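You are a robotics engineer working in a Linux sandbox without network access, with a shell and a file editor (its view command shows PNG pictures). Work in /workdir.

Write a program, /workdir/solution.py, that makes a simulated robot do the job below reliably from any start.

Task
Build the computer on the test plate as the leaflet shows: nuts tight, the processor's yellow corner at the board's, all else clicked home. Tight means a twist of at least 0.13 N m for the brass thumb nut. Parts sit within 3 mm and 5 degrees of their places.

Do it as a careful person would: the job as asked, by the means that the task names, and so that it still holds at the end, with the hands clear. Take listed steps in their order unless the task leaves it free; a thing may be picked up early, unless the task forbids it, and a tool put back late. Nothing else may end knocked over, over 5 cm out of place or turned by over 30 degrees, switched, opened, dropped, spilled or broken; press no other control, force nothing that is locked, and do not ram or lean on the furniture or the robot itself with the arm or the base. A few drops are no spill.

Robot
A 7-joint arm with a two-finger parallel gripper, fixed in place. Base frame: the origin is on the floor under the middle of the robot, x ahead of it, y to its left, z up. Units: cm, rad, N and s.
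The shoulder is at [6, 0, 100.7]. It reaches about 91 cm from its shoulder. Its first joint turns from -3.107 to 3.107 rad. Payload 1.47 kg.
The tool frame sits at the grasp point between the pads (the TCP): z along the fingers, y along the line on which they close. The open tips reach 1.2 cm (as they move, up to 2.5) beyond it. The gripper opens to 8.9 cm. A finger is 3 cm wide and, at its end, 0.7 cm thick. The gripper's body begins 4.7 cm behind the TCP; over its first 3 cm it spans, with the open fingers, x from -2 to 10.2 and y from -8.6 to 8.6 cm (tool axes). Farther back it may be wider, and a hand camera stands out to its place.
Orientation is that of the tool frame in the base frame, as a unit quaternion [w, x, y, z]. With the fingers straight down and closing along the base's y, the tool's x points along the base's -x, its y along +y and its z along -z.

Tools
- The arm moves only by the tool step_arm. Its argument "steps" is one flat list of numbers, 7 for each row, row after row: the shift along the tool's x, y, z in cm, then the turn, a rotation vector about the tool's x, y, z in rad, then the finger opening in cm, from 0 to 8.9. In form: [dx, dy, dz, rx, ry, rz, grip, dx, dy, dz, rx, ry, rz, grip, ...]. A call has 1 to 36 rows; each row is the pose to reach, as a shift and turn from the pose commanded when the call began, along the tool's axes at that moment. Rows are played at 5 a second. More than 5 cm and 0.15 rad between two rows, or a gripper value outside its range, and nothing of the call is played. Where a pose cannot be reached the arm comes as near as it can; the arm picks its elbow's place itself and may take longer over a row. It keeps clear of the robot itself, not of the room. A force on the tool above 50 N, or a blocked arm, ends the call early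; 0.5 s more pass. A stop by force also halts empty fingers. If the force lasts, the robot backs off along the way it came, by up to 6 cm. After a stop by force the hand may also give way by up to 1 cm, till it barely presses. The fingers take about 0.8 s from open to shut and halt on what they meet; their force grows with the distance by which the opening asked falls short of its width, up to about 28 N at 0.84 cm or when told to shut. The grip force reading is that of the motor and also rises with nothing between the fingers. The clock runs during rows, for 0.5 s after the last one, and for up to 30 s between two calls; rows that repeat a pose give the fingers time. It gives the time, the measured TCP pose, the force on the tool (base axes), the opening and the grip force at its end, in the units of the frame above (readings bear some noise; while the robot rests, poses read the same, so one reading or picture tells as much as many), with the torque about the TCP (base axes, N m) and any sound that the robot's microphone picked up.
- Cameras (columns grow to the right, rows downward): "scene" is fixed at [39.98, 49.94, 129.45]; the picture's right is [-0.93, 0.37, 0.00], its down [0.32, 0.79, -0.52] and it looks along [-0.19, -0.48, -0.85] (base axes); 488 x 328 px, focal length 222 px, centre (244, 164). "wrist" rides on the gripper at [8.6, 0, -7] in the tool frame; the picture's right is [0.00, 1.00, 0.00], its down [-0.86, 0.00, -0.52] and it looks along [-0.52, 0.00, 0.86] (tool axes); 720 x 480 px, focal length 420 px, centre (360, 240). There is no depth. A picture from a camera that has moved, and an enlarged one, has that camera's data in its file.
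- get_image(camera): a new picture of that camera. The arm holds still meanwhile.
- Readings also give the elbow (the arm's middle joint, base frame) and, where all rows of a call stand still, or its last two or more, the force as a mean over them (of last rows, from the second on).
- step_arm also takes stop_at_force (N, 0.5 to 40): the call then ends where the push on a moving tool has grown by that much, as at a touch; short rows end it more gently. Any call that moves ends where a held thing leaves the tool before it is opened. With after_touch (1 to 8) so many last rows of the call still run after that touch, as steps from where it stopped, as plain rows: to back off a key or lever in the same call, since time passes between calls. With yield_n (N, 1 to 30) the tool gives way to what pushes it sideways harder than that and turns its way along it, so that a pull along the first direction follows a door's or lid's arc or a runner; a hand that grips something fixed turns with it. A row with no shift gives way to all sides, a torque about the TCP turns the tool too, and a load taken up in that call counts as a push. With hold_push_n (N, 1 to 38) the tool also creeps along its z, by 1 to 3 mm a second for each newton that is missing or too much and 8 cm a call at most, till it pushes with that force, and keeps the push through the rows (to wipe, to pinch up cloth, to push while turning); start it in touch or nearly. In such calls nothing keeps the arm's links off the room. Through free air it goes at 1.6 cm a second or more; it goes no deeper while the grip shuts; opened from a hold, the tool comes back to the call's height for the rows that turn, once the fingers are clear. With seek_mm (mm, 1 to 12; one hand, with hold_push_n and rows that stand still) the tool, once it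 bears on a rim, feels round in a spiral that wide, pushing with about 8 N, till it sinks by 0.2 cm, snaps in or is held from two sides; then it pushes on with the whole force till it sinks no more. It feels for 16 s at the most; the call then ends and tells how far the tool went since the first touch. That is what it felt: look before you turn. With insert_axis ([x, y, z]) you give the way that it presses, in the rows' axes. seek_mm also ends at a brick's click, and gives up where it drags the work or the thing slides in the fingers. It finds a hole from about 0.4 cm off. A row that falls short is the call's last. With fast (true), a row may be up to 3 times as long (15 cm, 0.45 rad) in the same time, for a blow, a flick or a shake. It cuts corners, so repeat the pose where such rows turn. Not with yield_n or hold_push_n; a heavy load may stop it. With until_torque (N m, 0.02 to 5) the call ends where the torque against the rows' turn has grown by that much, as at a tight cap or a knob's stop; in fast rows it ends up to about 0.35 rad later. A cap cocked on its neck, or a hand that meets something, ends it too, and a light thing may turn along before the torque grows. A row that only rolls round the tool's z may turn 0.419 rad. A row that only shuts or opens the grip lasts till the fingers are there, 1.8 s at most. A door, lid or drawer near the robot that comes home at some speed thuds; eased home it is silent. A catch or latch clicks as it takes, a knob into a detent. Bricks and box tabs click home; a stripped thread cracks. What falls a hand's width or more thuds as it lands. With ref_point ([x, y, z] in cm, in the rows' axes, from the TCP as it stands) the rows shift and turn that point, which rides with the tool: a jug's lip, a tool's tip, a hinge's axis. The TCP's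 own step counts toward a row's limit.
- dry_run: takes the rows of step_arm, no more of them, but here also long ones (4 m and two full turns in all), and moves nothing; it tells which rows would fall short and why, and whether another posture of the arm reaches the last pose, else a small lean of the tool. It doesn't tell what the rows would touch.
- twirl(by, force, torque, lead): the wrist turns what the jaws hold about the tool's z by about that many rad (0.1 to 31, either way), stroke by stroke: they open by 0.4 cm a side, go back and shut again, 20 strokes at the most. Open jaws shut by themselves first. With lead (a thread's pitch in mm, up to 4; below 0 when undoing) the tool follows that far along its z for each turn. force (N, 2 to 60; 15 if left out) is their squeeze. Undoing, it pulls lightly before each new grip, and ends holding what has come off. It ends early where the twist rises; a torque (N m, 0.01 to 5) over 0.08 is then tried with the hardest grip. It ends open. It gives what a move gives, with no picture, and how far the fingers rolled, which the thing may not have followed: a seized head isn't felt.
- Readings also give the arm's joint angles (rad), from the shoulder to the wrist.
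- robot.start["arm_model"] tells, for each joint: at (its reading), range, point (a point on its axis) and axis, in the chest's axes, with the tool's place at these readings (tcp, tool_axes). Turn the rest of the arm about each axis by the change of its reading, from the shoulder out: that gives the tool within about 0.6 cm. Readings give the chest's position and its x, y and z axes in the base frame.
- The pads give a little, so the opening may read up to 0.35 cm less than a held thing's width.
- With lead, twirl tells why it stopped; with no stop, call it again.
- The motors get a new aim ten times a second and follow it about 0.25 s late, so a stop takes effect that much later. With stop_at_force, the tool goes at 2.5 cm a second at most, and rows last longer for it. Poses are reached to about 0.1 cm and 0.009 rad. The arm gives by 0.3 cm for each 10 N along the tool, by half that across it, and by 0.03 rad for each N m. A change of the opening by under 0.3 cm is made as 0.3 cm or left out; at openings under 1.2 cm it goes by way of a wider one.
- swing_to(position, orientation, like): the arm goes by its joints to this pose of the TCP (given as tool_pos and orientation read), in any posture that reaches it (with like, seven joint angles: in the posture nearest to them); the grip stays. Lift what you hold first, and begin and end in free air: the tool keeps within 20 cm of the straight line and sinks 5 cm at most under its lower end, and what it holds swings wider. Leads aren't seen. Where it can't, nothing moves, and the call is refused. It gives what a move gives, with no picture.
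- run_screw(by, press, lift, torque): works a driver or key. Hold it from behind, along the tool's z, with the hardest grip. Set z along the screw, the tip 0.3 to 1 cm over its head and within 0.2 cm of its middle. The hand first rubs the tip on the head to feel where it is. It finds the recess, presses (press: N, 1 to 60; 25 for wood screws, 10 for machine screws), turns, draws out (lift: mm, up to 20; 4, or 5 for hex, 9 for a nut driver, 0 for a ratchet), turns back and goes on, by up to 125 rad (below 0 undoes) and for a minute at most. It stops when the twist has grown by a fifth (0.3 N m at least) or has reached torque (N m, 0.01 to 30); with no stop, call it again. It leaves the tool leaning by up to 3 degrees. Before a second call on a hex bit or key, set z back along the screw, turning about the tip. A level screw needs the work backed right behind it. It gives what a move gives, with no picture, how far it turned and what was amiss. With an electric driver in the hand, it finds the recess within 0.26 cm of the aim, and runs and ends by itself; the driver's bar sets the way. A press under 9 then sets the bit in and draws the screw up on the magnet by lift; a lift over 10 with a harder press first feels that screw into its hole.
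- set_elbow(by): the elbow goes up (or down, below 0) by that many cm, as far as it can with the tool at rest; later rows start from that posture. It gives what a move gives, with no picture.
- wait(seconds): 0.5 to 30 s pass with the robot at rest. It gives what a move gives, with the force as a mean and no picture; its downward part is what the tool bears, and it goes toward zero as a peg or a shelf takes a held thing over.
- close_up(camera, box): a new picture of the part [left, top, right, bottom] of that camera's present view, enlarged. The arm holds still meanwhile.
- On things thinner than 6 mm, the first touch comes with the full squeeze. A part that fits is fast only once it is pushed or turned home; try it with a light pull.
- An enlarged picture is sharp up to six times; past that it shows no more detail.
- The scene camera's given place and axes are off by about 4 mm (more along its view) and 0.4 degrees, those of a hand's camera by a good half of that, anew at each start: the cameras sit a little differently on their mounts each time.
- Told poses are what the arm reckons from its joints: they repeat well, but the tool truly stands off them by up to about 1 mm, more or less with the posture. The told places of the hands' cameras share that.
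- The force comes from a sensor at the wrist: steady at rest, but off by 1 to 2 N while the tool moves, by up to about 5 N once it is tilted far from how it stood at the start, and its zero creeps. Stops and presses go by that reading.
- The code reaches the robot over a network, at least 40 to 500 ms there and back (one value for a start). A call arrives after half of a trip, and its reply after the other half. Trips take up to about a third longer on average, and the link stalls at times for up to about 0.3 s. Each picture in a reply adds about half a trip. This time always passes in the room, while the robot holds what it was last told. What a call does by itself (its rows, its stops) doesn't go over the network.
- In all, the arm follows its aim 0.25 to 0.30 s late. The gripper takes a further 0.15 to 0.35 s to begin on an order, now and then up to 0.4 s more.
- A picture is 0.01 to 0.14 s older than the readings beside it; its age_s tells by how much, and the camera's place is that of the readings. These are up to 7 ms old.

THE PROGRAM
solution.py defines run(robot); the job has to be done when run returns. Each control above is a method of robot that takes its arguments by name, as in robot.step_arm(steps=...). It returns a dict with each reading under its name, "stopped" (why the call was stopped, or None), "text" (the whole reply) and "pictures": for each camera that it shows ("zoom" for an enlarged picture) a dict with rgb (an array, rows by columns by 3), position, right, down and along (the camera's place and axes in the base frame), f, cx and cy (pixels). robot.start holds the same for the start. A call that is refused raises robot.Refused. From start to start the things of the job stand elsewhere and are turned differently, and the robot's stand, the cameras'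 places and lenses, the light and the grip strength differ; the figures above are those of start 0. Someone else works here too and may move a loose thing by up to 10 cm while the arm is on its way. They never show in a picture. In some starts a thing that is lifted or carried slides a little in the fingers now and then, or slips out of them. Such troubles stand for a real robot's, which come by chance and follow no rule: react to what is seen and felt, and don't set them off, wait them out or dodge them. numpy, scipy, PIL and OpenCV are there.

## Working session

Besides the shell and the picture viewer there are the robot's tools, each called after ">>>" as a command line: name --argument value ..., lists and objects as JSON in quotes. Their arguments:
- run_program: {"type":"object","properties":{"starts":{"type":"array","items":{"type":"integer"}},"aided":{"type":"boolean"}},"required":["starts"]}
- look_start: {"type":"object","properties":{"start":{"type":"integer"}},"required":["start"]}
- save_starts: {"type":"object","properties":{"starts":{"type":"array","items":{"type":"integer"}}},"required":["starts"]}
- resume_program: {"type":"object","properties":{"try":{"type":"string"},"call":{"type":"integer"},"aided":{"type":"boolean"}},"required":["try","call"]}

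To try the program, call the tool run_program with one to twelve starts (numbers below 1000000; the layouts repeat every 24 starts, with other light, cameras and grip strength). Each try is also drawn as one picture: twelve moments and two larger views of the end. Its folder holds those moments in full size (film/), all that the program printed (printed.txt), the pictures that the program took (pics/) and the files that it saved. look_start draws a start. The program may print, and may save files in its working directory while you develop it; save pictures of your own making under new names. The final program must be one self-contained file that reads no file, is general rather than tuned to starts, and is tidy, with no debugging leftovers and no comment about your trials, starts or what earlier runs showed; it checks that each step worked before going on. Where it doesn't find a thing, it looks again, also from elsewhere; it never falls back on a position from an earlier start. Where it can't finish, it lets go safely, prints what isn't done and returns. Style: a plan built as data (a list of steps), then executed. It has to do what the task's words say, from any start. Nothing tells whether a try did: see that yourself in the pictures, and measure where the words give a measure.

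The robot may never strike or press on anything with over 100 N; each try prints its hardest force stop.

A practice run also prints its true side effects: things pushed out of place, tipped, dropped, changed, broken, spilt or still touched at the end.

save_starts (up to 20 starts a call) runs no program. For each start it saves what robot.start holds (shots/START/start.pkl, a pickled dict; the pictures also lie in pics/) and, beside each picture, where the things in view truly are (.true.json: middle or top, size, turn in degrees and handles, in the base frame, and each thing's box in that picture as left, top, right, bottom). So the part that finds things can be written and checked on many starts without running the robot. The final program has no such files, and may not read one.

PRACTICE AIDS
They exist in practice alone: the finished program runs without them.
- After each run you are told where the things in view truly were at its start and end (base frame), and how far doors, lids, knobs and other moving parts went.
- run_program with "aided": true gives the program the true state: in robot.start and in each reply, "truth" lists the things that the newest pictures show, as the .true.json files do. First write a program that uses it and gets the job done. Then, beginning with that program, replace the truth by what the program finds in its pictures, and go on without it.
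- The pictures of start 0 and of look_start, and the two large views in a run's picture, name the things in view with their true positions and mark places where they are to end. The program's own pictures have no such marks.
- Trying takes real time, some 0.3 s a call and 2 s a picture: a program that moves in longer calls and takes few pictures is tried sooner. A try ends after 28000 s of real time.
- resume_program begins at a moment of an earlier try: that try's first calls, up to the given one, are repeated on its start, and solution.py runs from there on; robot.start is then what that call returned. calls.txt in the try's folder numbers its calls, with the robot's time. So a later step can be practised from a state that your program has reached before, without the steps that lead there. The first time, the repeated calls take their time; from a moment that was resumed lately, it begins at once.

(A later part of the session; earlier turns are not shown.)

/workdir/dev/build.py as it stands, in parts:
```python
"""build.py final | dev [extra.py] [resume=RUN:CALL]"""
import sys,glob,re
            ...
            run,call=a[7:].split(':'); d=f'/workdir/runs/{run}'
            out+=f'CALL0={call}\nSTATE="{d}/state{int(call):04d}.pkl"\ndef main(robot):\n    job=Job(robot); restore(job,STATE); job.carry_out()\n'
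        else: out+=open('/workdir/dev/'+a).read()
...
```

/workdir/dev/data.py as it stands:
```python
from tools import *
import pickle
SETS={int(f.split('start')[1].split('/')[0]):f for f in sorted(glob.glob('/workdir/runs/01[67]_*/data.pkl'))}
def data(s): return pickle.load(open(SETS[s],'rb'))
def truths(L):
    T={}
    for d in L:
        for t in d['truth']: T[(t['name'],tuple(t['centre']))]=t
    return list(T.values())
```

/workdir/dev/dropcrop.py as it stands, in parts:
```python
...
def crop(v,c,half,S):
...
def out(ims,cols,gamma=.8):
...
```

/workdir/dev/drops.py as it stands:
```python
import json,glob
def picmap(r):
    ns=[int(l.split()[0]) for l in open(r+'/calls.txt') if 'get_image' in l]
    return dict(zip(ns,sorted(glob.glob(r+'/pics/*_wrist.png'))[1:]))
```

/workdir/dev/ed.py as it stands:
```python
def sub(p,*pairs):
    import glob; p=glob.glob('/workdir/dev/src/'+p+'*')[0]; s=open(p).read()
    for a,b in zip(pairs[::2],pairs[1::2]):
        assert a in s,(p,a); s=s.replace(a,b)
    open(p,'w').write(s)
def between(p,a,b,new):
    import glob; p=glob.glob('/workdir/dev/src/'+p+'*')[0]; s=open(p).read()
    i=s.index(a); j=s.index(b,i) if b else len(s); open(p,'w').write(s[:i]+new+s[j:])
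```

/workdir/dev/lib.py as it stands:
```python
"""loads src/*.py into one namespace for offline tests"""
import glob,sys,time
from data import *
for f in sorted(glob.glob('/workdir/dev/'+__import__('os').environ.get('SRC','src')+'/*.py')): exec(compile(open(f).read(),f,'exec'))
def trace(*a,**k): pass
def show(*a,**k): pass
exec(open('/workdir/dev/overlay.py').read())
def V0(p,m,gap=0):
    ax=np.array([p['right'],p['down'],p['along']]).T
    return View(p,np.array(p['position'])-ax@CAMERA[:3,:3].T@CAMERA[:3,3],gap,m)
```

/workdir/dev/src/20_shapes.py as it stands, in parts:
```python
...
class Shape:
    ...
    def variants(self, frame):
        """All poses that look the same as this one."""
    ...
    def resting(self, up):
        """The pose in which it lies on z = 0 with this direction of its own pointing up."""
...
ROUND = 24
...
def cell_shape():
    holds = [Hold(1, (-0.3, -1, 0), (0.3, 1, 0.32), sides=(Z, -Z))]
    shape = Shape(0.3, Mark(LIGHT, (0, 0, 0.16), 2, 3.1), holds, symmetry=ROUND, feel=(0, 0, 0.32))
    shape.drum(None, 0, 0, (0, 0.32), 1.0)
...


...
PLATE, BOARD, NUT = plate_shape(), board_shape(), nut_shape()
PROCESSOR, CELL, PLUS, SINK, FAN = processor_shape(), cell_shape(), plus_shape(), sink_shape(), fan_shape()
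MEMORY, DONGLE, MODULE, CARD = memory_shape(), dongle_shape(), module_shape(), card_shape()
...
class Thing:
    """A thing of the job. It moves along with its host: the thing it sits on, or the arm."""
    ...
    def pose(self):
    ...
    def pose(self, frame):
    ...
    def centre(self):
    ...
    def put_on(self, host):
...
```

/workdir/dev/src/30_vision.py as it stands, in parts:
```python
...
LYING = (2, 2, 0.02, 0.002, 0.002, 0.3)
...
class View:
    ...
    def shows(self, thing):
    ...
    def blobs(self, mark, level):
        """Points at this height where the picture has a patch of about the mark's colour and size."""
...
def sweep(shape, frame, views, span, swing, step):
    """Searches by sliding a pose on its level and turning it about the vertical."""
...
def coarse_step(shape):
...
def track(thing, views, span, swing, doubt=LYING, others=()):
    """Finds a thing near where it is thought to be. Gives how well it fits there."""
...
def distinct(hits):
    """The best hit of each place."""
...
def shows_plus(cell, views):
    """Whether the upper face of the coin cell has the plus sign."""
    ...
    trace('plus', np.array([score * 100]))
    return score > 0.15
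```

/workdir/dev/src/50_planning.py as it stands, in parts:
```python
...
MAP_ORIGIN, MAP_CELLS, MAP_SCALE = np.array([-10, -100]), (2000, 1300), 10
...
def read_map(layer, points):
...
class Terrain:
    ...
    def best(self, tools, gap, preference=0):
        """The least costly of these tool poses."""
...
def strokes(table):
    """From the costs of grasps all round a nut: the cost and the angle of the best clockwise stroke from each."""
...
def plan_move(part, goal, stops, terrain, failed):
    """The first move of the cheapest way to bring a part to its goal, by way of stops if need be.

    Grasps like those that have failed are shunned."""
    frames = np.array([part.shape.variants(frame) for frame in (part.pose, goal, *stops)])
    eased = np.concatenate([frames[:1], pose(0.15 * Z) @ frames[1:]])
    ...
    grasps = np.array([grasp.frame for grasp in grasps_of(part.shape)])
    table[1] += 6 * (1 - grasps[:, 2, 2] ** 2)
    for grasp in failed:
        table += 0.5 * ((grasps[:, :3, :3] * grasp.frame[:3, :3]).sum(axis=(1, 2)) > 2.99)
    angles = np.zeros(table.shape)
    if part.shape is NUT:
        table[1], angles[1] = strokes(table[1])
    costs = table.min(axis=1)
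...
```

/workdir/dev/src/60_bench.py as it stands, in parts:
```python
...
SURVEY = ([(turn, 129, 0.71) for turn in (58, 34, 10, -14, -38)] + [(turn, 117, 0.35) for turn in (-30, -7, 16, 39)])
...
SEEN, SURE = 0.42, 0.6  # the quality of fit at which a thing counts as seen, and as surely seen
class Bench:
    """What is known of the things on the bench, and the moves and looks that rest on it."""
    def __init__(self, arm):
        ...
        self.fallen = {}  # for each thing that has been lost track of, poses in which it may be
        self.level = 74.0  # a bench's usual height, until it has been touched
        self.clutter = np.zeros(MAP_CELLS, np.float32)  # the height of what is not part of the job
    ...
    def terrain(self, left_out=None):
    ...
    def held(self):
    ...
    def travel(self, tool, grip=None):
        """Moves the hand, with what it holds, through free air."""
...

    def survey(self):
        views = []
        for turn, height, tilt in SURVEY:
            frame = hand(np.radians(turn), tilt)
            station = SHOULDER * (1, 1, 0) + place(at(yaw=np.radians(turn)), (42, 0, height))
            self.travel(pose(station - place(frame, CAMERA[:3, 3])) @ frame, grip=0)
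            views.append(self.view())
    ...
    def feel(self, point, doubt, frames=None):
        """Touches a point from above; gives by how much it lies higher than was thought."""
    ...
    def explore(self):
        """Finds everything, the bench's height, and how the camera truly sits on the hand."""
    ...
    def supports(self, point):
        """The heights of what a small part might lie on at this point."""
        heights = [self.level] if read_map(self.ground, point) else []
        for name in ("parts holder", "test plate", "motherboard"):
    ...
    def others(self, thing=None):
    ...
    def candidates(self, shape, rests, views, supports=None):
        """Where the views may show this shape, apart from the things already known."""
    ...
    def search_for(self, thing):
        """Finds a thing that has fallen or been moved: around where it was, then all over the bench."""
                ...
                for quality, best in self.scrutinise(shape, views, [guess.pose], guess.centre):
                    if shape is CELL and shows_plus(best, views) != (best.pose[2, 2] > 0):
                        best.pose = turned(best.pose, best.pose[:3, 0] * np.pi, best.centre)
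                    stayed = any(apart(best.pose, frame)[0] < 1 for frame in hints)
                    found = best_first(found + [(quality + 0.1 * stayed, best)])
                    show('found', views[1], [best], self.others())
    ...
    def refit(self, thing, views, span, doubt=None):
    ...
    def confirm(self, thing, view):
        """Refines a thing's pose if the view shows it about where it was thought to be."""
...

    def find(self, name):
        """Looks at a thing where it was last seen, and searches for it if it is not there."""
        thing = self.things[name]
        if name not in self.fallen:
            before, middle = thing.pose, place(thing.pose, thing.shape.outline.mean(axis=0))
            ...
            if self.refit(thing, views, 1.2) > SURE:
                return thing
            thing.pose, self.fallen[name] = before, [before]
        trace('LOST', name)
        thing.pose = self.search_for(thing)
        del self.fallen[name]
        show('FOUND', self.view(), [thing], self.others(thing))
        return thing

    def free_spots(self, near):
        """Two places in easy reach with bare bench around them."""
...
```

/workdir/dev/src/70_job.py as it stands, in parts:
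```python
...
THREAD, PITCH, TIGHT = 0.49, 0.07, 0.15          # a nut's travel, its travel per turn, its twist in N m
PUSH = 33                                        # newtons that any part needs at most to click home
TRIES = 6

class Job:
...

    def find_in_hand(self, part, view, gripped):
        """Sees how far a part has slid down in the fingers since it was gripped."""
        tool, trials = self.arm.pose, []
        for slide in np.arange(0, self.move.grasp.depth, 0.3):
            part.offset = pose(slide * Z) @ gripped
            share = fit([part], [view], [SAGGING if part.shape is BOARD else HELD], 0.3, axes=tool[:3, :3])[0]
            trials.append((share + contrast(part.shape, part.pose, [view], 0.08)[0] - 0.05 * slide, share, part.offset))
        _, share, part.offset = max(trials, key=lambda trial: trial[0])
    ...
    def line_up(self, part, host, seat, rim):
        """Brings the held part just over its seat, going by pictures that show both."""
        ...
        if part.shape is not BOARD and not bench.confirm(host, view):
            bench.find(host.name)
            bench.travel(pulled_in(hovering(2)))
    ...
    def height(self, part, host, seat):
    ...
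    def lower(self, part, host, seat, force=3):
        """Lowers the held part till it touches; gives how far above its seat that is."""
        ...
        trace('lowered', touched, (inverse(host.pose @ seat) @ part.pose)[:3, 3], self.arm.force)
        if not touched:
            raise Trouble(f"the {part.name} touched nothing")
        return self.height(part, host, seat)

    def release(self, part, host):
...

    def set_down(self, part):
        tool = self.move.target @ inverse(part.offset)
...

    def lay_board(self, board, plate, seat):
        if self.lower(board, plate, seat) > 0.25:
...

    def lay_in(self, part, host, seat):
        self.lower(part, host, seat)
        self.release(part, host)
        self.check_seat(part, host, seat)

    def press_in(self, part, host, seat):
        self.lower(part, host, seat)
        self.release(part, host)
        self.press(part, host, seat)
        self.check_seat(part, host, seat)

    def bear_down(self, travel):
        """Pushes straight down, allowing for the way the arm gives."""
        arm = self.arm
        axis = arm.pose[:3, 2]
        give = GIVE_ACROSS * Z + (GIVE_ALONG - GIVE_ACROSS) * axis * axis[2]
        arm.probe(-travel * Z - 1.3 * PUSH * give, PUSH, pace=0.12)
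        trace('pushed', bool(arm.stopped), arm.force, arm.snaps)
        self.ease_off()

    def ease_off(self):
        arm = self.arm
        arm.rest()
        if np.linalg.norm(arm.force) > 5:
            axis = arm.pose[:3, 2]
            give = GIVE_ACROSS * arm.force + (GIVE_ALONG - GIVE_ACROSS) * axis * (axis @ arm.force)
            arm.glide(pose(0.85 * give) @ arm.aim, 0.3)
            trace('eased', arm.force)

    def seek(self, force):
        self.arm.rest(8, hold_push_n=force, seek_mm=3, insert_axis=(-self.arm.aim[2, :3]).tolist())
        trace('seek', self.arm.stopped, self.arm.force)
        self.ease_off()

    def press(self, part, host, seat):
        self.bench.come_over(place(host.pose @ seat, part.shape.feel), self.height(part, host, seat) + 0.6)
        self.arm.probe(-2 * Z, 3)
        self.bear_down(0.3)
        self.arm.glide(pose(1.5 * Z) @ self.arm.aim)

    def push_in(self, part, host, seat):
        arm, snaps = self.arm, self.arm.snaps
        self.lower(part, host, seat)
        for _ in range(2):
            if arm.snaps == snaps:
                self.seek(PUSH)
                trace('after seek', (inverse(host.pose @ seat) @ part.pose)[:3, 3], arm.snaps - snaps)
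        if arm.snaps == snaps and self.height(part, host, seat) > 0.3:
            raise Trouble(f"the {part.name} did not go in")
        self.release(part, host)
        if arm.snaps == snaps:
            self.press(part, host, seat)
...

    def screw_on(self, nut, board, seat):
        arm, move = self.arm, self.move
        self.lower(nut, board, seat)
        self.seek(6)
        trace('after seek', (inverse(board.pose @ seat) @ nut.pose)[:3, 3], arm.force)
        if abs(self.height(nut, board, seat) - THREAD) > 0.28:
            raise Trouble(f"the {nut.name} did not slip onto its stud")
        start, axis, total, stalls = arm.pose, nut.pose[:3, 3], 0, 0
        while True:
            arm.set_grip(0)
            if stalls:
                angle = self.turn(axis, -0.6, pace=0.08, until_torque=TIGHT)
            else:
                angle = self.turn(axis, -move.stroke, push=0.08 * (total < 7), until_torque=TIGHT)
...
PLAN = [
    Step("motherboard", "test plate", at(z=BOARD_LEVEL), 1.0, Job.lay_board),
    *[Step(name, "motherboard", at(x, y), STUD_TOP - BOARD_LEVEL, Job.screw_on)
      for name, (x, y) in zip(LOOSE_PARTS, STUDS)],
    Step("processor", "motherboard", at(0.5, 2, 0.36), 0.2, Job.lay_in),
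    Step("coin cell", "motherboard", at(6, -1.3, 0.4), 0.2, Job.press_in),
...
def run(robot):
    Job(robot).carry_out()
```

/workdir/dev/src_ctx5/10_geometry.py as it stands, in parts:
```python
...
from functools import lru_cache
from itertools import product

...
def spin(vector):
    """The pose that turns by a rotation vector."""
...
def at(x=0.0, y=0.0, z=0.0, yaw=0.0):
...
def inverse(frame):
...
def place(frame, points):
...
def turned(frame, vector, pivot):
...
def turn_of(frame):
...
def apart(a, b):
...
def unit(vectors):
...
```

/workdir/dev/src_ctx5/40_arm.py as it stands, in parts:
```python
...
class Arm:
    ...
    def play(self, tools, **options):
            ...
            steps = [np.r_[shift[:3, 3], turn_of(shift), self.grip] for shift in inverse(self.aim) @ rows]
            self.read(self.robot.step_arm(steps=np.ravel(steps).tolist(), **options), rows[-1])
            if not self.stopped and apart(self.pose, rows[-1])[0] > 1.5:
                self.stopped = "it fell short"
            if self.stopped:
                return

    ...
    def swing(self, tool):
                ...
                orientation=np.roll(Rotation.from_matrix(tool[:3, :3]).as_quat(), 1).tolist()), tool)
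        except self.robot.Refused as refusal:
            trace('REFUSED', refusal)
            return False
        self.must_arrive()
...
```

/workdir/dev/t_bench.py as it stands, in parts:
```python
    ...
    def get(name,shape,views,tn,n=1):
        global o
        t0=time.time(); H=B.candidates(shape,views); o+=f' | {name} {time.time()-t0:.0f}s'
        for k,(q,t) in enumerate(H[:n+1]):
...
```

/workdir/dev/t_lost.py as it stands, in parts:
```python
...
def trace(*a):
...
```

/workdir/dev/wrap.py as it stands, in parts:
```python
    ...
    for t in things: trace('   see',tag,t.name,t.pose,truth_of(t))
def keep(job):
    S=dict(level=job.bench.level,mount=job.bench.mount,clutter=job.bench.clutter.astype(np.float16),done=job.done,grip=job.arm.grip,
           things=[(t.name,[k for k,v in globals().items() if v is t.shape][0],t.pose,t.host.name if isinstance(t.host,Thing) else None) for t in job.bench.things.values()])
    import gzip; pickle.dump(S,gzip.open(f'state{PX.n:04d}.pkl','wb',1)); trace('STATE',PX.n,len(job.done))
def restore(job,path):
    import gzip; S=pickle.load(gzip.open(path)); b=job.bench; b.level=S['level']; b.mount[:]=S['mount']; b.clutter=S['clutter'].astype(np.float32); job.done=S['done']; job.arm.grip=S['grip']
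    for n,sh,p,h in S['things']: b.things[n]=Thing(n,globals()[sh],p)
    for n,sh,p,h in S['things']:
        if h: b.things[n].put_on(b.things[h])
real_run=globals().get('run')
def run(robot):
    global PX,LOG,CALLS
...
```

```bash
cd /workdir/dev; cat > e7.py <<'EOF'
from ed import *
sub('30','return score > 0.15','return score > 0.17')
sub('40','''            self.read(self.robot.step_arm(steps=np.ravel(steps).tolist(), **options), rows[-1])
''','''            try:
                self.read(self.robot.step_arm(steps=np.ravel(steps).tolist(), **options), rows[-1])
            except self.robot.Refused as refusal:
                raise Trouble(f"a move was refused: {refusal}") from refusal
''','''        except self.robot.Refused as refusal:
            trace('REFUSED', refusal)
''','''        except self.robot.Refused:
            trace('REFUSED')
''')
sub('50','''    Grasps like those that have failed are shunned."""
    frames = np.array([part.shape.variants(frame) for frame in (part.pose, goal, *stops)])''',
'''    Stops come as (pose, cost). Grasps like those that have failed are shunned."""
    frames = np.array([part.shape.variants(frame) for frame, _ in [(part.pose, 0), (goal, 0), *stops]])''',
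'''    table[1] += 6 * (1 - grasps[:, 2, 2] ** 2)
''','''    table[1] += 6 * (1 - grasps[:, 2, 2] ** 2)
    table[2:] += np.reshape([cost for _, cost in stops], (-1, 1, 1))
''','''        table[1], angles[1] = strokes(table[1])''','''        table[1], angles[1] = strokes(np.where(grasps[:, 2, 2] < -np.cos(0.6), table[1], np.inf))''')
sub('60','''                    if shape is CELL and shows_plus(best, views) != (best.pose[2, 2] > 0):
                        best.pose = turned(best.pose, best.pose[:3, 0] * np.pi, best.centre)
                    stayed = any(apart(best.pose, frame)[0] < 1 for frame in hints)
''','''                    stayed = any(apart(best.pose, frame)[0] < 0.8 for frame in hints)
                    if shape is CELL and not stayed and shows_plus(best, views) != (best.pose[2, 2] > 0):
                        best.pose = turned(best.pose, best.pose[:3, 0] * np.pi, best.centre)
''')
sub('20','''holds, symmetry=ROUND, feel=(0, 0, 0.32))''','''holds, symmetry=ROUND, rests=(Z, -Z), feel=(0, 0, 0.32))''')
between('70','TRIES = 6','    def find_in_hand','''TRIES = 9


class Job:
    def __init__(self, robot):
        self.arm = Arm(robot)
        self.bench = Bench(self.arm)
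        self.move, self.seat = None, None  # the move under way, and where on its host it brings the part
        self.failed = []                   # for each mishap in this step, the move that was under way

    def carry_out(self, plan):
        pending = list(plan)
        try:
            self.bench.explore()
            keep(self, pending)
            while pending:
                self.attempt(pending[0])
                pending.pop(0)
                keep(self, pending)
        except Trouble as trouble:
            trace('GAVE UP', trouble)
            print(f"Stopped: {trouble}. Not done:", ", ".join(step.part for step in pending))
        self.clear_away()

    def clear_away(self):
        """Puts back what is still held, and takes the hand out of the way."""
        try:
            for part in self.bench.held():
                self.set_down(part, self.move.source)
            self.bench.travel(pulled_in(pose(10 * Z) @ self.arm.aim))
        except Trouble as trouble:
            print(f"The hand could not be cleared: {trouble}.")

    def attempt(self, step):
        """Works on a step till it is done; after a mishap it goes on from what it then sees."""
        part, host, self.failed = self.bench.things[step.part], self.bench.things[step.host], []
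        for _ in range(TRIES):
            try:
                if self.advance(step, part, host):
                    return
            except Trouble as trouble:
                trace('TROUBLE', step.part, trouble)
                show('trouble', self.bench.view(), [part])
                self.failed.append(self.move)
                if len(self.failed) > 1 and not any(self.failed[-2:]):
                    raise
                self.back_off(part)
        raise Trouble(f"the {step.part} could not be fitted")

    def holding(self):
        return -0.4 < self.arm.gap - self.move.grasp.width < 0.2

    def back_off(self, part):
        """Frees the hand after a mishap. A part that is still held and comes away stays in the fingers."""
        arm = self.arm
        arm.rest()
        if part.host is arm and self.holding() and not arm.probe(1.5 * Z, PULL) and self.holding():
            return
        part.put_on(None)
        self.bench.fallen.setdefault(part.name, [part.pose] + [self.move.source] * bool(self.move))
        if arm.grip < arm.gap - 0.2:
            arm.set_grip(min(arm.gap + 1, 8.9))
        arm.probe(2.5 * Z, PULL, pace=0.5)

    def advance(self, step, part, host):
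        """Moves a part to its seat, or to a stop on the way there; tells whether it is fitted."""
        if part.host is not self.arm:
            caught = self.prepare(step, part, host)
            if not self.take(part):
                if not caught:
                    raise Trouble(f"the {part.name} does not come up")
                (Job.tighten if part.shape is NUT else Job.press_home)(self, part, host, self.seat)
                return True
        if self.move.final or part.shape is BOARD:
            self.line_up(part, host, self.seat, step.rim)
            step.fasten(self, part, host, self.seat)
        else:
            self.set_down(part, self.move.target)
        return self.move.final

    def prepare(self, step, part, host):
        """Finds the part and plans its next move; tells whether it is in its seat already, in part or fully."""
        bench, self.move = self.bench, None
        if part.shape is BOARD:
            bench.find(host)
        bench.find(part)
        goal, shunned = host.pose @ step.seat, [move.grasp for move in self.failed if move]
        move = plan_move(part, goal, self.stops(part, goal), bench.terrain(part), shunned)
        distance, angle = min((apart(frame, goal) for frame in part.shape.variants(part.pose)), key=lambda miss: miss[1])
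        caught = move.final and distance < step.rim + 0.2 and angle < 0.15
        self.move = move._replace(source=pose(part.pose[:3, 3], move.target[:3, :3])) if caught else move
        self.seat = inverse(host.pose) @ move.target
        trace('move', to_polar(move.source @ move.grasp.frame), to_polar(move.target @ move.grasp.frame), move.grasp.width, move.final, move.stroke, caught)
        return caught

    def stops(self, part, goal):
        """Poses in which a part can be left for a while, with their costs.

        It is not laid further from upright than it is. One that is upside down may be let go tipped, to roll over."""
        shape = part.shape
        if shape is BOARD:
            return [(goal @ at(yaw=np.pi), 0)]
        ups = [(up, 0) for up in shape.rests
               if up[2] > part.pose[2, 2] - 0.5 and not (up[2] and shape in (MEMORY, DONGLE, CARD))]
        if part.pose[2, 2] < -0.5:
            ups += [(unit(X + Z * (0.36 if shape is CELL else -0.4)), height) for height in (0.3, 1.5, 3)]
        return [(pose(spot + height * Z) @ at(yaw=yaw) @ shape.resting(up), height)
                for spot in self.bench.free_spots(part.centre) for up, height in ups
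                for yaw in np.arange(0, 2 * np.pi / (shape.symmetry if abs(up[2]) == 1 else 1) - 0.01, np.pi / 6)]

    def take(self, part):
        """Grasps the part; tells whether it comes up under a light pull."""
        arm, bench, grasp = self.arm, self.bench, self.move.grasp
        part.pose = self.move.source
        tool, heights = part.pose @ grasp.frame, place(part.pose, part.shape.outline)[:, 2]
        if np.ptp(heights) < 0.5:
            part.pose = pose(Z * bench.feel(np.r_[part.centre[:2], heights.max()], 0.5, [pose(axes=tool[:3, :3])])) @ part.pose
        bench.travel(pulled_in(tool @ pose(-5 * Z)), grasp.opened)
        if bench.refit(part, [bench.view()], 0.6, LYING) < SEEN:
            raise Trouble(f"the {part.name} is no longer where it was")
        if part.shape.symmetry == ROUND and abs(part.pose[2, 2]) > 0.9:
            part.pose = pose(part.pose[:3, 3], self.move.source[:3, :3])
        tool = part.pose @ grasp.frame
        bench.travel(pose((grasp.depth + 0.4) * Z) @ tool)
        if arm.probe((tool - arm.aim)[:3, 3], 4, pace=0.3) and arm.pose[2, 3] - tool[2, 3] > 0.3 * grasp.depth:
            raise Trouble(f"the fingers met something on their way round the {part.name}")
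        arm.set_grip(0)
        trace('grip', arm.gap, grasp.width, (tool - arm.pose)[:3, 3], arm.force)
        if not self.holding():
            raise Trouble(f"the {part.name} is not between the fingers as it should be")
        miss = inverse(arm.pose) @ tool
        part.host, part.offset = arm, pose(miss[:3, 3] * (1, 0, 1)) @ spin(turn_of(miss) * Y) @ inverse(grasp.frame)
        stuck = arm.probe(1.3 * Z, PULL, pace=0.3)
        trace('lift', stuck, arm.force)
        if stuck:
            self.ease_off()
        self.must_hold(part)
        return not stuck

    def must_hold(self, part):
        if not self.holding():
            raise Trouble(f"the {part.name} has slipped out of the fingers")

''')
sub('70','''PUSH = 33                                        # newtons that any part needs at most to click home
''','''PUSH, PULL = 33, 10                              # newtons: enough to click any part home; a light pull
''','np.arange(0, self.move.grasp.depth, 0.3)','np.arange(-0.3, self.move.grasp.depth, 0.3)','- 0.05 * slide,','- 0.05 * abs(slide),',
'bench.find(host.name)','bench.find(host)',
'''        if not touched:
            raise Trouble(f"the {part.name} touched nothing")
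''','''        self.must_hold(part)
        if not touched:
            raise Trouble(f"the {part.name} touched nothing")
''')
between('70','    def set_down','    def lay_board','''    def set_down(self, part, frame):
        self.bench.travel(pose(0.8 * Z) @ frame @ inverse(part.offset))
        self.arm.probe(-1.2 * Z, 3, pace=0.1)
        self.release(part, None)
        part.pose = pose(part.pose[:3, 3] * (1, 1, 0) + frame[2, 3] * Z, frame[:3, :3])

    def check_seat(self, part, host, seat):
        """Looks whether the part sits in its place."""
        arm, bench = self.arm, self.bench
        bench.travel(pulled_in(arm.aim @ pose(-4 * Z)), max(arm.grip, 5))
        view = bench.view()
        part.pose = host.pose @ seat
        bench.confirm(host, view)
        quality = bench.refit(part, [view], 0.4, LYING)
        miss = inverse(seat) @ part.offset
        trace('SEATED', part.name, quality, miss[:3, 3], turn_of(miss), arm.snaps)
        if (quality < SEEN - 0.1 or np.linalg.norm(miss[:3, 3]) > 0.25
                or part.shape is PROCESSOR and abs(turn_of(miss)[2]) > 0.08):
            raise Trouble(f"the {part.name} is not in its place")
        part.pose = host.pose @ seat

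''')
between('70','    def lay_in','    def bear_down','''    def lay_in(self, part, host, seat):
        if self.lower(part, host, seat) > 0.11:
            self.seek(5)
        self.release(part, host)
        self.check_seat(part, host, seat)

    def press_in(self, part, host, seat):
        snaps = self.arm.snaps
        self.lower(part, host, seat)
        self.release(part, host)
        self.press_till_click(part, host, seat, snaps)

    def push_in(self, part, host, seat):
        arm, snaps = self.arm, self.arm.snaps
        self.lower(part, host, seat)
        for _ in range(2):
            if arm.snaps == snaps:
                self.seek(PUSH)
                trace('after seek', (inverse(host.pose @ seat) @ part.pose)[:3, 3], arm.snaps - snaps)
        if arm.snaps == snaps and self.height(part, host, seat) > 0.3:
            raise Trouble(f"the {part.name} did not go in")
        self.release(part, host)
        self.press_till_click(part, host, seat, snaps)

    def press_till_click(self, part, host, seat, snaps):
        for _ in range(2):
            if self.arm.snaps == snaps:
                self.press(part, host, seat)
        if self.arm.snaps == snaps:
            raise Trouble(f"the {part.name} did not click")
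        self.check_seat(part, host, seat)

    def press_home(self, part, host, seat):
        """Makes sure of a part that sits in its seat and withstands a pull."""
        self.release(part, host)
        self.press(part, host, seat)
        self.check_seat(part, host, seat)

''')
between('70','''    def push_in(self, part, host, seat):
        arm, snaps = self.arm, self.arm.snaps
        self.lower(part, host, seat)
        for _ in range(2):
            if arm.snaps == snaps:
                self.seek(PUSH)
                trace('after seek', (inverse(host.pose @ seat) @ part.pose)[:3, 3], arm.snaps - snaps)
        if arm.snaps == snaps and self.height(part, host, seat) > 0.3:
            raise Trouble(f"the {part.name} did not go in")
        self.release(part, host)
        if arm.snaps == snaps:''','        while True:','''    def screw_on(self, nut, board, seat):
        self.lower(nut, board, seat)
        self.seek(6)
        trace('after seek', (inverse(board.pose @ seat) @ nut.pose)[:3, 3], self.arm.force)
        if abs(self.height(nut, board, seat) - THREAD) > 0.28:
            raise Trouble(f"the {nut.name} did not slip onto its stud")
        self.tighten(nut, board, seat)

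    def tighten(self, nut, board, seat):
        """Turns the nut stroke by stroke till the twist has stopped it more than once."""
        arm, move = self.arm, self.move
        start, axis, total, stalls = arm.pose, nut.pose[:3, 3], 0, 0
''')
sub('70','Job(robot).carry_out()','Job(robot).carry_out(PLAN)')
sub('60','''    def find(self, name):
        """Looks at a thing where it was last seen, and searches for it if it is not there."""
        thing = self.things[name]
        if name not in self.fallen:''','''    def find(self, thing):
        """Looks at a thing where it was last seen, and searches for it if it is not there."""
        if thing.name not in self.fallen:''','''                return thing
            thing.pose, self.fallen[name] = before, [before]
        trace('LOST', name)
        thing.pose = self.search_for(thing)
        del self.fallen[name]
        show('FOUND', self.view(), [thing], self.others(thing))
        return thing
''','''                return
            thing.pose, self.fallen[thing.name] = before, [before]
        trace('LOST', thing.name)
        thing.pose = self.search_for(thing)
        del self.fallen[thing.name]
        show('FOUND', self.view(), [thing], self.others(thing))
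''')
EOF
python3 e7.py; sed -n '/def bear_down/,$p' src/70_job.py; cat t_refit.py | head -40
```

```text
    def bear_down(self, travel):
        """Pushes straight down, allowing for the way the arm gives."""
        arm = self.arm
        axis = arm.pose[:3, 2]
        give = GIVE_ACROSS * Z + (GIVE_ALONG - GIVE_ACROSS) * axis * axis[2]
        arm.probe(-travel * Z - 1.3 * PUSH * give, PUSH, pace=0.12)
        trace('pushed', bool(arm.stopped), arm.force, arm.snaps)
        self.ease_off()

    def ease_off(self):
        arm = self.arm
        arm.rest()
        if np.linalg.norm(arm.force) > 5:
            axis = arm.pose[:3, 2]
            give = GIVE_ACROSS * arm.force + (GIVE_ALONG - GIVE_ACROSS) * axis * (axis @ arm.force)
            arm.glide(pose(0.85 * give) @ arm.aim, 0.3)
            trace('eased', arm.force)

    def seek(self, force):
        self.arm.rest(8, hold_push_n=force, seek_mm=3, insert_axis=(-self.arm.aim[2, :3]).tolist())
        trace('seek', self.arm.stopped, self.arm.force)
        self.ease_off()

    def press(self, part, host, seat):
        self.bench.come_over(place(host.pose @ seat, part.shape.feel), self.height(part, host, seat) + 0.6)
        self.arm.probe(-2 * Z, 3)
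        self.bear_down(0.3)
        self.arm.glide(pose(1.5 * Z) @ self.arm.aim)

    def screw_on(self, nut, board, seat):
        self.lower(nut, board, seat)
        self.seek(6)
        trace('after seek', (inverse(board.pose @ seat) @ nut.pose)[:3, 3], self.arm.force)
        if abs(self.height(nut, board, seat) - THREAD) > 0.28:
            raise Trouble(f"the {nut.name} did not slip onto its stud")
        self.tighten(nut, board, seat)

    def tighten(self, nut, board, seat):
        """Turns the nut stroke by stroke till the twist has stopped it more than once."""
        arm, move = self.arm, self.move
        start, axis, total, stalls = arm.pose, nut.pose[:3, 3], 0, 0
        while True:
            arm.set_grip(0)
            if stalls:
                angle = self.turn(axis, -0.6, pace=0.08, until_torque=TIGHT)
            else:
                angle = self.turn(axis, -move.stroke, push=0.08 * (total < 7), until_torque=TIGHT)
            stalls, total = (stalls + 1) * ("torque" in (arm.stopped or "")), total - angle
            trace('stroke', angle, total, stalls, arm.force, arm.torque, arm.gap)
            if stalls == (2 if total > 5 * THREAD / PITCH else 4):
                break
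            if total > 10 * THREAD / PITCH:
                raise Trouble(f"the {nut.name} turns without getting tight")
            arm.set_grip(move.grasp.opened)
            self.turn(axis, -angle, end=pose(-min(total * PITCH / (2 * np.pi), THREAD) * Z) @ start)
        self.release(nut, board)
        self.check_seat(nut, board, seat)

    def turn(self, axis, angle, pace=0.4, push=0.0, end=None, **options):
        """Turns the hand about an upright axis, following the thread down; gives the angle reached."""
        arm = self.arm
        start, upright = arm.aim, arm.aim[2, 2] < -0.9995
        angles = angle * spaced(angle, pace if upright else min(pace, 0.14))[1:]
        tools = [pose((min(a, 0) * PITCH / (2 * np.pi) - push) * Z) @ turned(start, a * Z, axis) for a in angles]
        arm.play(tools + [end] * (end is not None), fast=bool(upright), **options)
        return angle / 2 + wrap(np.arctan2(*(arm.pose @ inverse(start))[1::-1, 0]) - angle / 2)


PLAN = [
    Step("motherboard", "test plate", at(z=BOARD_LEVEL), 1.0, Job.lay_board),
    *[Step(name, "motherboard", at(x, y), STUD_TOP - BOARD_LEVEL, Job.screw_on)
      for name, (x, y) in zip(LOOSE_PARTS, STUDS)],
    Step("processor", "motherboard", at(0.5, 2, 0.36), 0.2, Job.lay_in),
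    Step("coin cell", "motherboard", at(6, -1.3, 0.4), 0.2, Job.press_in),
    Step("heat sink", "motherboard", at(0.5, 2, 0.8), 0.95, Job.push_in),
    Step("fan", "motherboard", at(0.5, 2, 3.4), 0.45, Job.push_in),
    Step("second memory module", "motherboard", at(0, -4.3, 0.22), 0.95, Job.push_in),
    Step("first memory module", "motherboard", at(0, -6.8, 0.22), 0.95, Job.push_in),
    Step("dongle", "motherboard", at(6.2, 4.8, 0.42), 0.95, Job.push_in),
    Step("power module", "motherboard", at(9.2, 1.5, 0.2), 0.95, Job.push_in),
    Step("graphics card", "motherboard", at(-7.2, 1.2, 0.22), 0.55, Job.push_in),
]


def run(robot):
    Job(robot).carry_out(PLAN)
from dropcrop import *
import re
def cases(names):
    for r in sorted(glob.glob('/workdir/runs/02[3-5]_*')):
        if not glob.glob(r+'/state*'): continue
        for l in open(r+'/log.txt'):
            m=re.match(r'\[(\d+) \d+\]\s+see refit (.*?) \((.*?),(.*?),(.*?)\|(.*?) t(.*?)\)(  true-est=\[(.*?)\] yaw=(.*?) )?',l)
            if m and any(n in m[2] for n in names) and float(m[7])<2 and m[9]:
                yield r,int(m[1]),m[2],at(*[float(m[k]) for k in (3,4,5)],np.radians(float(m[6]))),np.array(m[9].split(),float),float(m[10])
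if __name__=='__main__':
  for name,shape in dict(sink=SINK,fan=FAN,card=CARD,memory=MEMORY,dongle=DONGLE,nut=NUT).items():
    if name not in sys.argv[1:]: continue
    Q=[];E=[]
    for r,n,nm,T,d,yaw in cases([name]):
        v=runview(r,n); b=bench_of(state(r)); t=Thing(nm,shape,at(.2,-.2)@T)
        q=track(t,[v],.6,.1,LYING,[b.things['parts holder']]); Q.append(q); e=(t.pose-T)[:3,3]-d
        E.append([np.hypot(*e[:2]),(yaw_of(t.pose)-yaw+45)%90-45])
    E=np.array(E); print(name,len(Q),'Q',np.sort(Q).round(2)[:12],'med %.2f'%np.median(Q),'xy',np.percentile(E[:,0],[50,90,100]).round(2),'yaw',np.percentile(abs(E[:,1]),[50,90,100]).round(1))
```

```bash
cd /workdir/dev; cat > e8.py <<'EOF'
from ed import *
sub('70','''        if part.shape is BOARD:
            bench.find(host)
        bench.find(part)''','''        if part.shape is BOARD and np.linalg.norm(part.centre - host.centre) > 15:
            bench.find(host)
        bench.find(part)''')
s=open('wrap.py').read()
s=s.replace("def keep(job):","def keep(job,pending):").replace("done=job.done,","done=len(PLAN)-len(pending),ground=np.packbits(job.bench.ground),").replace("len(job.done))","S['done'])")
s=s.replace("job.done=S['done']; ","b.explore=lambda:None; ").replace("    for n,sh,p,h in S['things']: b.things[n]=Thing(n,globals()[sh],p)\n","    if 'ground' in S: b.ground=np.unpackbits(S['ground']).reshape(MAP_CELLS)>0\n    for n,sh,p,h in S['things']: b.things[n]=Thing(n,globals()[sh],p)\n")
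s=s.replace("b.things[n].put_on(b.things[h])\n","b.things[n].put_on(b.things[h])\n    return PLAN[S['done'] if isinstance(S['done'],int) else len(S['done']):]\n")
open('wrap.py','w').write(s)
s=open('build.py').read().replace("restore(job,STATE); job.carry_out()","job.carry_out(restore(job,STATE))"); open('build.py','w').write(s)
s=open('t_bench.py').read().replace("H=B.candidates(shape,views)","H=distinct(B.candidates(shape,shape.rests[:1],views))"); open('t_bench.py','w').write(s)
EOF
python3 e8.py; python3 -c "
from data import *; print(SETS)"; (python3 t_bench.py 0 1 2 3 4 5 6 7 8 9 10 11 > /tmp/o1 2>&1 & python3 t_bench.py 12 13 14 15 16 17 18 19 20 21 22 23 > /tmp/o2 2>&1; wait); cut -c1-260 /tmp/o1 /tmp/o2
```

```text
{58: '/workdir/runs/016_start58/data.pkl', 59: '/workdir/runs/016_start59/data.pkl', 48: '/workdir/runs/017_start48/data.pkl', 49: '/workdir/runs/017_start49/data.pkl', 50: '/workdir/runs/017_start50/data.pkl', 52: '/workdir/runs/017_start52/data.pkl', 54: '/workdir/runs/017_start54/data.pkl', 55: '/workdir/runs/017_start55/data.pkl', 56: '/workdir/runs/017_start56/data.pkl', 61: '/workdir/runs/017_start61/data.pkl', 64: '/workdir/runs/017_start64/data.pkl', 65: '/workdir/runs/017_start65/data.pkl', 69: '/workdir/runs/017_start69/data.pkl', 71: '/workdir/runs/017_start71/data.pkl'}
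Traceback (most recent call last):
  File "/workdir/dev/t_bench.py", line 4, in <module>
    L=data(s); V=[V0(d["pic"],M[s]) for d in L if d['tag']=='survey']; C=[V0(d["pic"],M[s]) for d in L if d['tag']=='calib']; T=truths(L)
  File "/workdir/dev/data.py", line 4, in data
    def data(s): return pickle.load(open(SETS[s],'rb'))
                                         ~~~~^^^
KeyError: 0
Traceback (most recent call last):
  File "/workdir/dev/t_bench.py", line 4, in <module>
    L=data(s); V=[V0(d["pic"],M[s]) for d in L if d['tag']=='survey']; C=[V0(d["pic"],M[s]) for d in L if d['tag']=='calib']; T=truths(L)
  File "/workdir/dev/data.py", line 4, in data
    def data(s): return pickle.load(open(SETS[s],'rb'))
                                         ~~~~^^^
KeyError: 12
```

```bash
cd /workdir/dev; time (python3 t_bench.py 58 59 48 49 50 52 54 > /tmp/o1 2>&1 & python3 t_bench.py 55 56 61 64 65 69 71 > /tmp/o2 2>&1; wait); cut -c1-260 /tmp/o1 /tmp/o2
```

```text
58 | parts holder 8s 0.77 0.23 | test plate 10s 0.89/0.1 0.25/24.7 | motherboard 2s 0.93/0.1 map 0.3s | nut 2s 0.91/0.1 0.37/31.5 | sink 7s 0.35/63.5 | fan 6s 0.40/68.1 0.33/74.0 | module 9s 0.77/0.1 0.36/20.9
59 | parts holder 4s 0.76 | test plate 5s 0.85/0.1 0.28/26.4 | motherboard 1s 0.92/0.2 map 0.3s | nut 2s 0.90/0.2 0.41/24.5 | sink 6s 0.71/0.1 | fan 6s 0.90/0.1 0.36/53.9 | module 8s 0.73/0.1 0.38/69.1
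48 | parts holder 8s 0.71 | test plate 9s 0.82/0.1 0.25/26.4 | motherboard 2s 0.90/0.1 map 0.3s | nut 2s 0.86/0.1 0.34/15.2 | sink 8s 0.72/0.0 0.22/51.3 | fan 6s 0.92/0.1 0.37/66.0 | module 11s 0.82/0.1 0.33/13.7
49 | parts holder 6s 0.79 | test plate 9s 0.84/0.2 0.23/22.4 | motherboard 1s 0.90/0.2 map 0.3s | nut 2s 0.91/0.2 0.39/17.9 | sink 7s 0.70/0.2 0.24/46.8 | fan 6s 0.90/0.1 0.38/63.4 | module 11s 0.80/0.1 0.31/15.5
50 | parts holder 8s 0.71 | test plate 7s 0.87/0.1 0.26/41.9 | motherboard 1s 0.91/0.1 map 0.3s | nut 2s 0.91/0.1 0.38/25.6 | sink 7s 0.73/0.0 0.34/63.8 | fan 6s 0.89/0.1 0.34/60.5 | module 9s 0.74/0.1 0.32/39.3
52 | parts holder 9s 0.73 | test plate 7s 0.83/0.3 0.28/26.7 | motherboard 1s 0.92/0.3 map 0.3s | nut 2s 0.57/0.2 0.35/15.7 | sink 7s 0.54/0.1 | fan 5s 0.79/0.1 0.40/57.5 | module 8s 0.83/0.4 0.35/26.1
54 | parts holder 5s 0.78 | test plate 5s 0.83/0.3 0.24/28.0 | motherboard 2s 0.90/0.3 map 0.2s | nut 2s 0.79/0.2 0.32/20.4 | sink 6s 0.67/0.1 0.37/62.1 | fan 5s 0.39/63.3 0.32/69.8 | module 8s 0.79/0.3 0.30/38.6
rss MB 494.09765625
55 | parts holder 7s 0.74 | test plate 8s 0.88/0.1 0.26/27.4 | motherboard 1s 0.91/0.0 map 0.3s | nut 2s 0.92/0.1 0.41/23.0 | sink 7s 0.74/0.0 | fan 5s 0.90/0.1 0.49/74.0 | module 9s 0.80/0.1 0.35/39.8
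56 | parts holder 7s 0.63 | test plate 8s 0.84/0.1 0.28/26.0 | motherboard 2s 0.90/0.2 map 0.3s | nut 2s 0.86/0.1 0.35/19.8 | sink 7s 0.68/0.1 0.32/75.4 | fan 6s 0.86/0.1 0.32/66.9 | module 10s 0.68/0.2 0.31/40.8
61 | parts holder 7s 0.70 | test plate 5s 0.88/0.1 | motherboard 1s 0.93/0.1 map 0.3s | nut 2s 0.93/0.2 0.31/18.0 | sink 6s 0.70/0.1 0.28/63.1 | fan 6s 0.90/0.2 0.48/68.3 | module 8s 0.73/0.2 0.35/62.5
64 | parts holder 5s 0.73 | test plate 6s 0.83/0.1 0.25/31.0 | motherboard 1s 0.88/0.0 map 0.3s | nut 2s 0.85/0.1 0.37/31.4 | sink 7s 0.72/0.0 | fan 6s 0.89/0.1 0.35/66.8 | module 9s 0.71/0.0 0.36/60.9
65 | parts holder 4s 0.72 | test plate 2s 0.87/0.2 | motherboard 1s 0.91/0.1 map 0.3s | nut 2s 0.91/0.1 0.33/23.0 | sink 6s 0.26/46.9 0.22/68.0 | fan 5s 0.82/0.1 0.34/64.8 | module 6s 0.80/0.1 0.31/18.1
69 | parts holder 7s 0.78 | test plate 6s 0.86/0.1 | motherboard 1s 0.90/0.2 map 0.2s | nut 2s 0.94/0.1 0.41/32.1 | sink 7s 0.78/0.1 0.26/48.5 | fan 6s 0.92/0.1 0.30/70.9 | module 8s 0.80/0.2 0.33/32.9
71 | parts holder 6s 0.77 | test plate 4s 0.87/0.2 | motherboard 1s 0.92/0.2 map 0.3s | nut 2s 0.93/0.2 0.41/9.1 | sink 7s 0.70/0.1 | fan 5s 0.82/0.2 0.40/61.7 | module 7s 0.77/0.1 0.34/56.1
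rss MB 504.91015625
real	4m35.235s
user	8m41.699s
sys	0m1.469s
```

```bash
cd /workdir/dev; cat > t_miss.py <<'EOF'
from lib import *
from dropcrop import crop,out
M=pickle.load(open('mounts.pkl','rb')); ims=[]
for s,shape,tn in ((58,SINK,'heat sink'),(65,SINK,'heat sink'),(52,SINK,'heat sink'),(54,FAN,'processor fan'),(58,FAN,'processor fan')):
    L=data(s); V=[V0(d["pic"],M[s]) for d in L if d['tag'] in('survey','calib')]; T=truths(L)
    t=[x for x in T if x['name']==tn][0]; fr=at(*t['centre'][:2],74,np.radians(t['yaw'])); th=Thing('',shape,fr); n=0
    print(s,tn,t['centre'],t['yaw'])
    for k,v in enumerate(V):
        if v.shows(th):
            B=v.blobs(shape.mark,74+shape.mark.centre[2]); d=min([np.linalg.norm(b-th.centre) for b in B]+[99])
            g=Thing('',shape,fr); q=track(g,[v],.4,.1)
            print('   view',k,'blobs',len(B),'nearest %.1f'%d,'sweep %.2f'%sweep(shape,fr,[v],4*coarse_step(shape),np.pi,coarse_step(shape))[0],'q %.2f'%q)
            if n<3: ims.append(crop(v,th.centre,9,300)); n+=1
    while n<3: ims.append(ims[0]*0); n+=1
out(ims,6)
EOF
python3 t_miss.py
```

```text
58 heat sink [36.5, 8.9, 75.5] 70.0
   view 0 blobs 7 nearest 14.4 sweep 0.02 q 0.01
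   view 1 blobs 8 nearest 12.7 sweep 0.04 q 0.08
   view 3 blobs 11 nearest 17.7 sweep 0.24 q 0.59
   view 5 blobs 4 nearest 19.6 sweep 0.08 q 0.05
   view 7 blobs 3 nearest 15.2 sweep 0.80 q 0.70
   view 9 blobs 5 nearest 0.8 sweep 0.72 q 0.80
65 heat sink [32.0, 13.2, 75.5] -122.0
   view 0 blobs 8 nearest 13.9 sweep 0.23 q 0.54
   view 5 blobs 5 nearest 18.5 sweep 0.51 q 0.58
   view 7 blobs 3 nearest 2.9 sweep 0.50 q 0.51
   view 9 blobs 7 nearest 3.7 sweep 0.82 q 0.82
52 heat sink [42.7, 13.2, 75.5] 178.0
   view 0 blobs 8 nearest 0.4 sweep 0.56 q 0.67
   view 1 blobs 12 nearest 1.1 sweep 0.42 q 0.50
   view 2 blobs 15 nearest 14.0 sweep 0.39 q 0.44
   view 3 blobs 11 nearest 0.3 sweep 0.62 q 0.70
   view 5 blobs 4 nearest 14.1 sweep 0.83 q 0.71
   view 6 blobs 3 nearest 16.1 sweep 0.34 q 0.64
   view 7 blobs 3 nearest 21.0 sweep 0.80 q 0.69
   view 9 blobs 7 nearest 0.6 sweep 0.68 q 0.69
54 processor fan [32.0, -12.9, 74.7] -136.0
   view 6 blobs 19 nearest 4.4 sweep 0.38 q 0.67
   view 7 blobs 7 nearest 0.3 sweep 0.97 q 0.91
   view 9 blobs 11 nearest 0.1 sweep 0.93 q 0.90
58 processor fan [35.6, -7.7, 74.7] -21.0
   view 2 blobs 24 nearest 12.5 sweep 0.14 q 0.30
   view 6 blobs 14 nearest 4.5 sweep 0.77 q 0.80
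```

View /workdir/view/a.png

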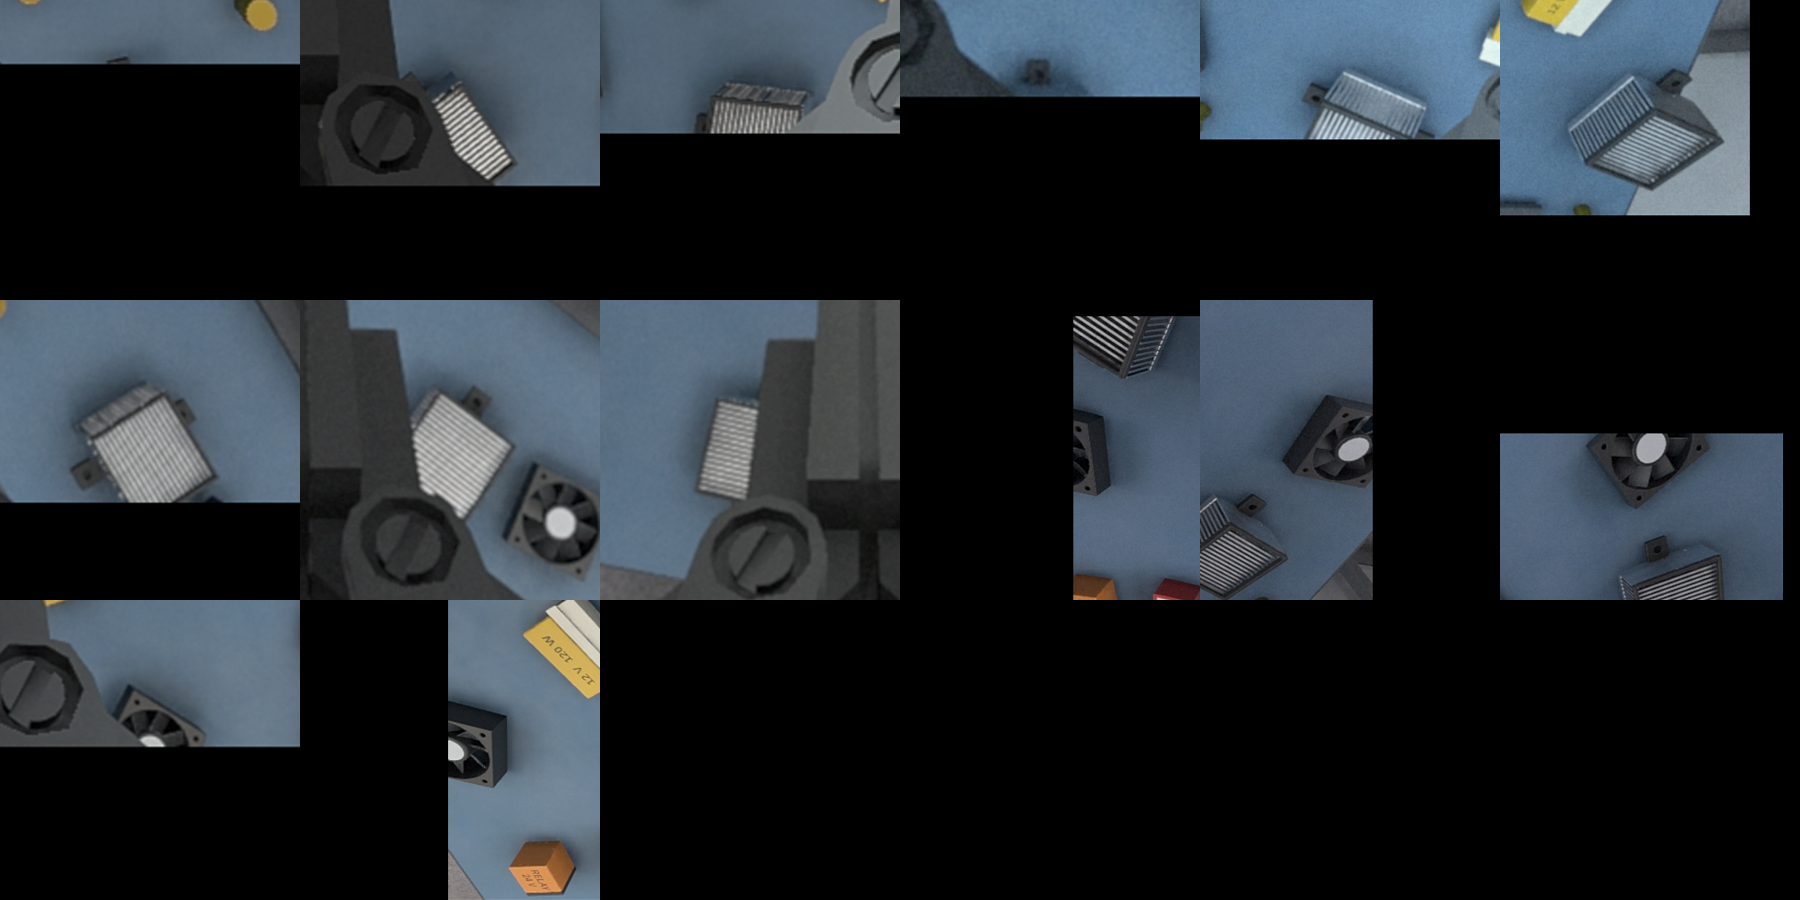

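```bash
cd /workdir/dev; cat > e9.py <<'EOF'
from ed import *
sub('60','''        heights = [self.level] if read_map(self.ground, point) else []''','''        heights = [self.level] if read_map(self.ground, point + corners((-3, -3, 0), (3, 3, 0))).any() else []''',
'''    def survey(self):
        views = []
        for turn, height, tilt in SURVEY:
            frame = hand(np.radians(turn), tilt)
''','''    def survey(self):
        """Pictures of the whole bench; each time from slightly different places."""
        views, shift = [], next(self.shifts)
        for turn, height, tilt in np.add(SURVEY, shift):
            frame = hand(np.radians(turn), tilt)
''','''        self.level = 74.0 ''','''        self.shifts = cycle([(0, 0, 0), (11, 0, -0.15), (-11, 0, -0.08)])
        self.level = 74.0 ''')
sub('10','from itertools import product','from itertools import cycle, product')
EOF
python3 e9.py; python3 t_bench.py 58 54 | cut -c1-260; python3 build.py dev
```

```text
58 | parts holder 8s 0.77 0.23 | test plate 10s 0.89/0.1 0.25/24.7 | motherboard 2s 0.93/0.1 map 0.3s | nut 2s 0.91/0.1 0.37/31.5 | sink 8s 0.76/0.0 0.35/63.5 | fan 6s 0.40/68.1 0.33/74.0 | module 9s 0.77/0.1 0.36/20.9
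54 | parts holder 5s 0.78 | test plate 6s 0.83/0.3 0.24/28.0 | motherboard 2s 0.90/0.3 map 0.2s | nut 2s 0.79/0.2 0.32/20.4 | sink 7s 0.67/0.1 0.37/62.1 | fan 5s 0.39/63.3 0.32/69.8 | module 8s 0.79/0.3 0.30/38.6
rss MB 454.75390625
1786 lines
```

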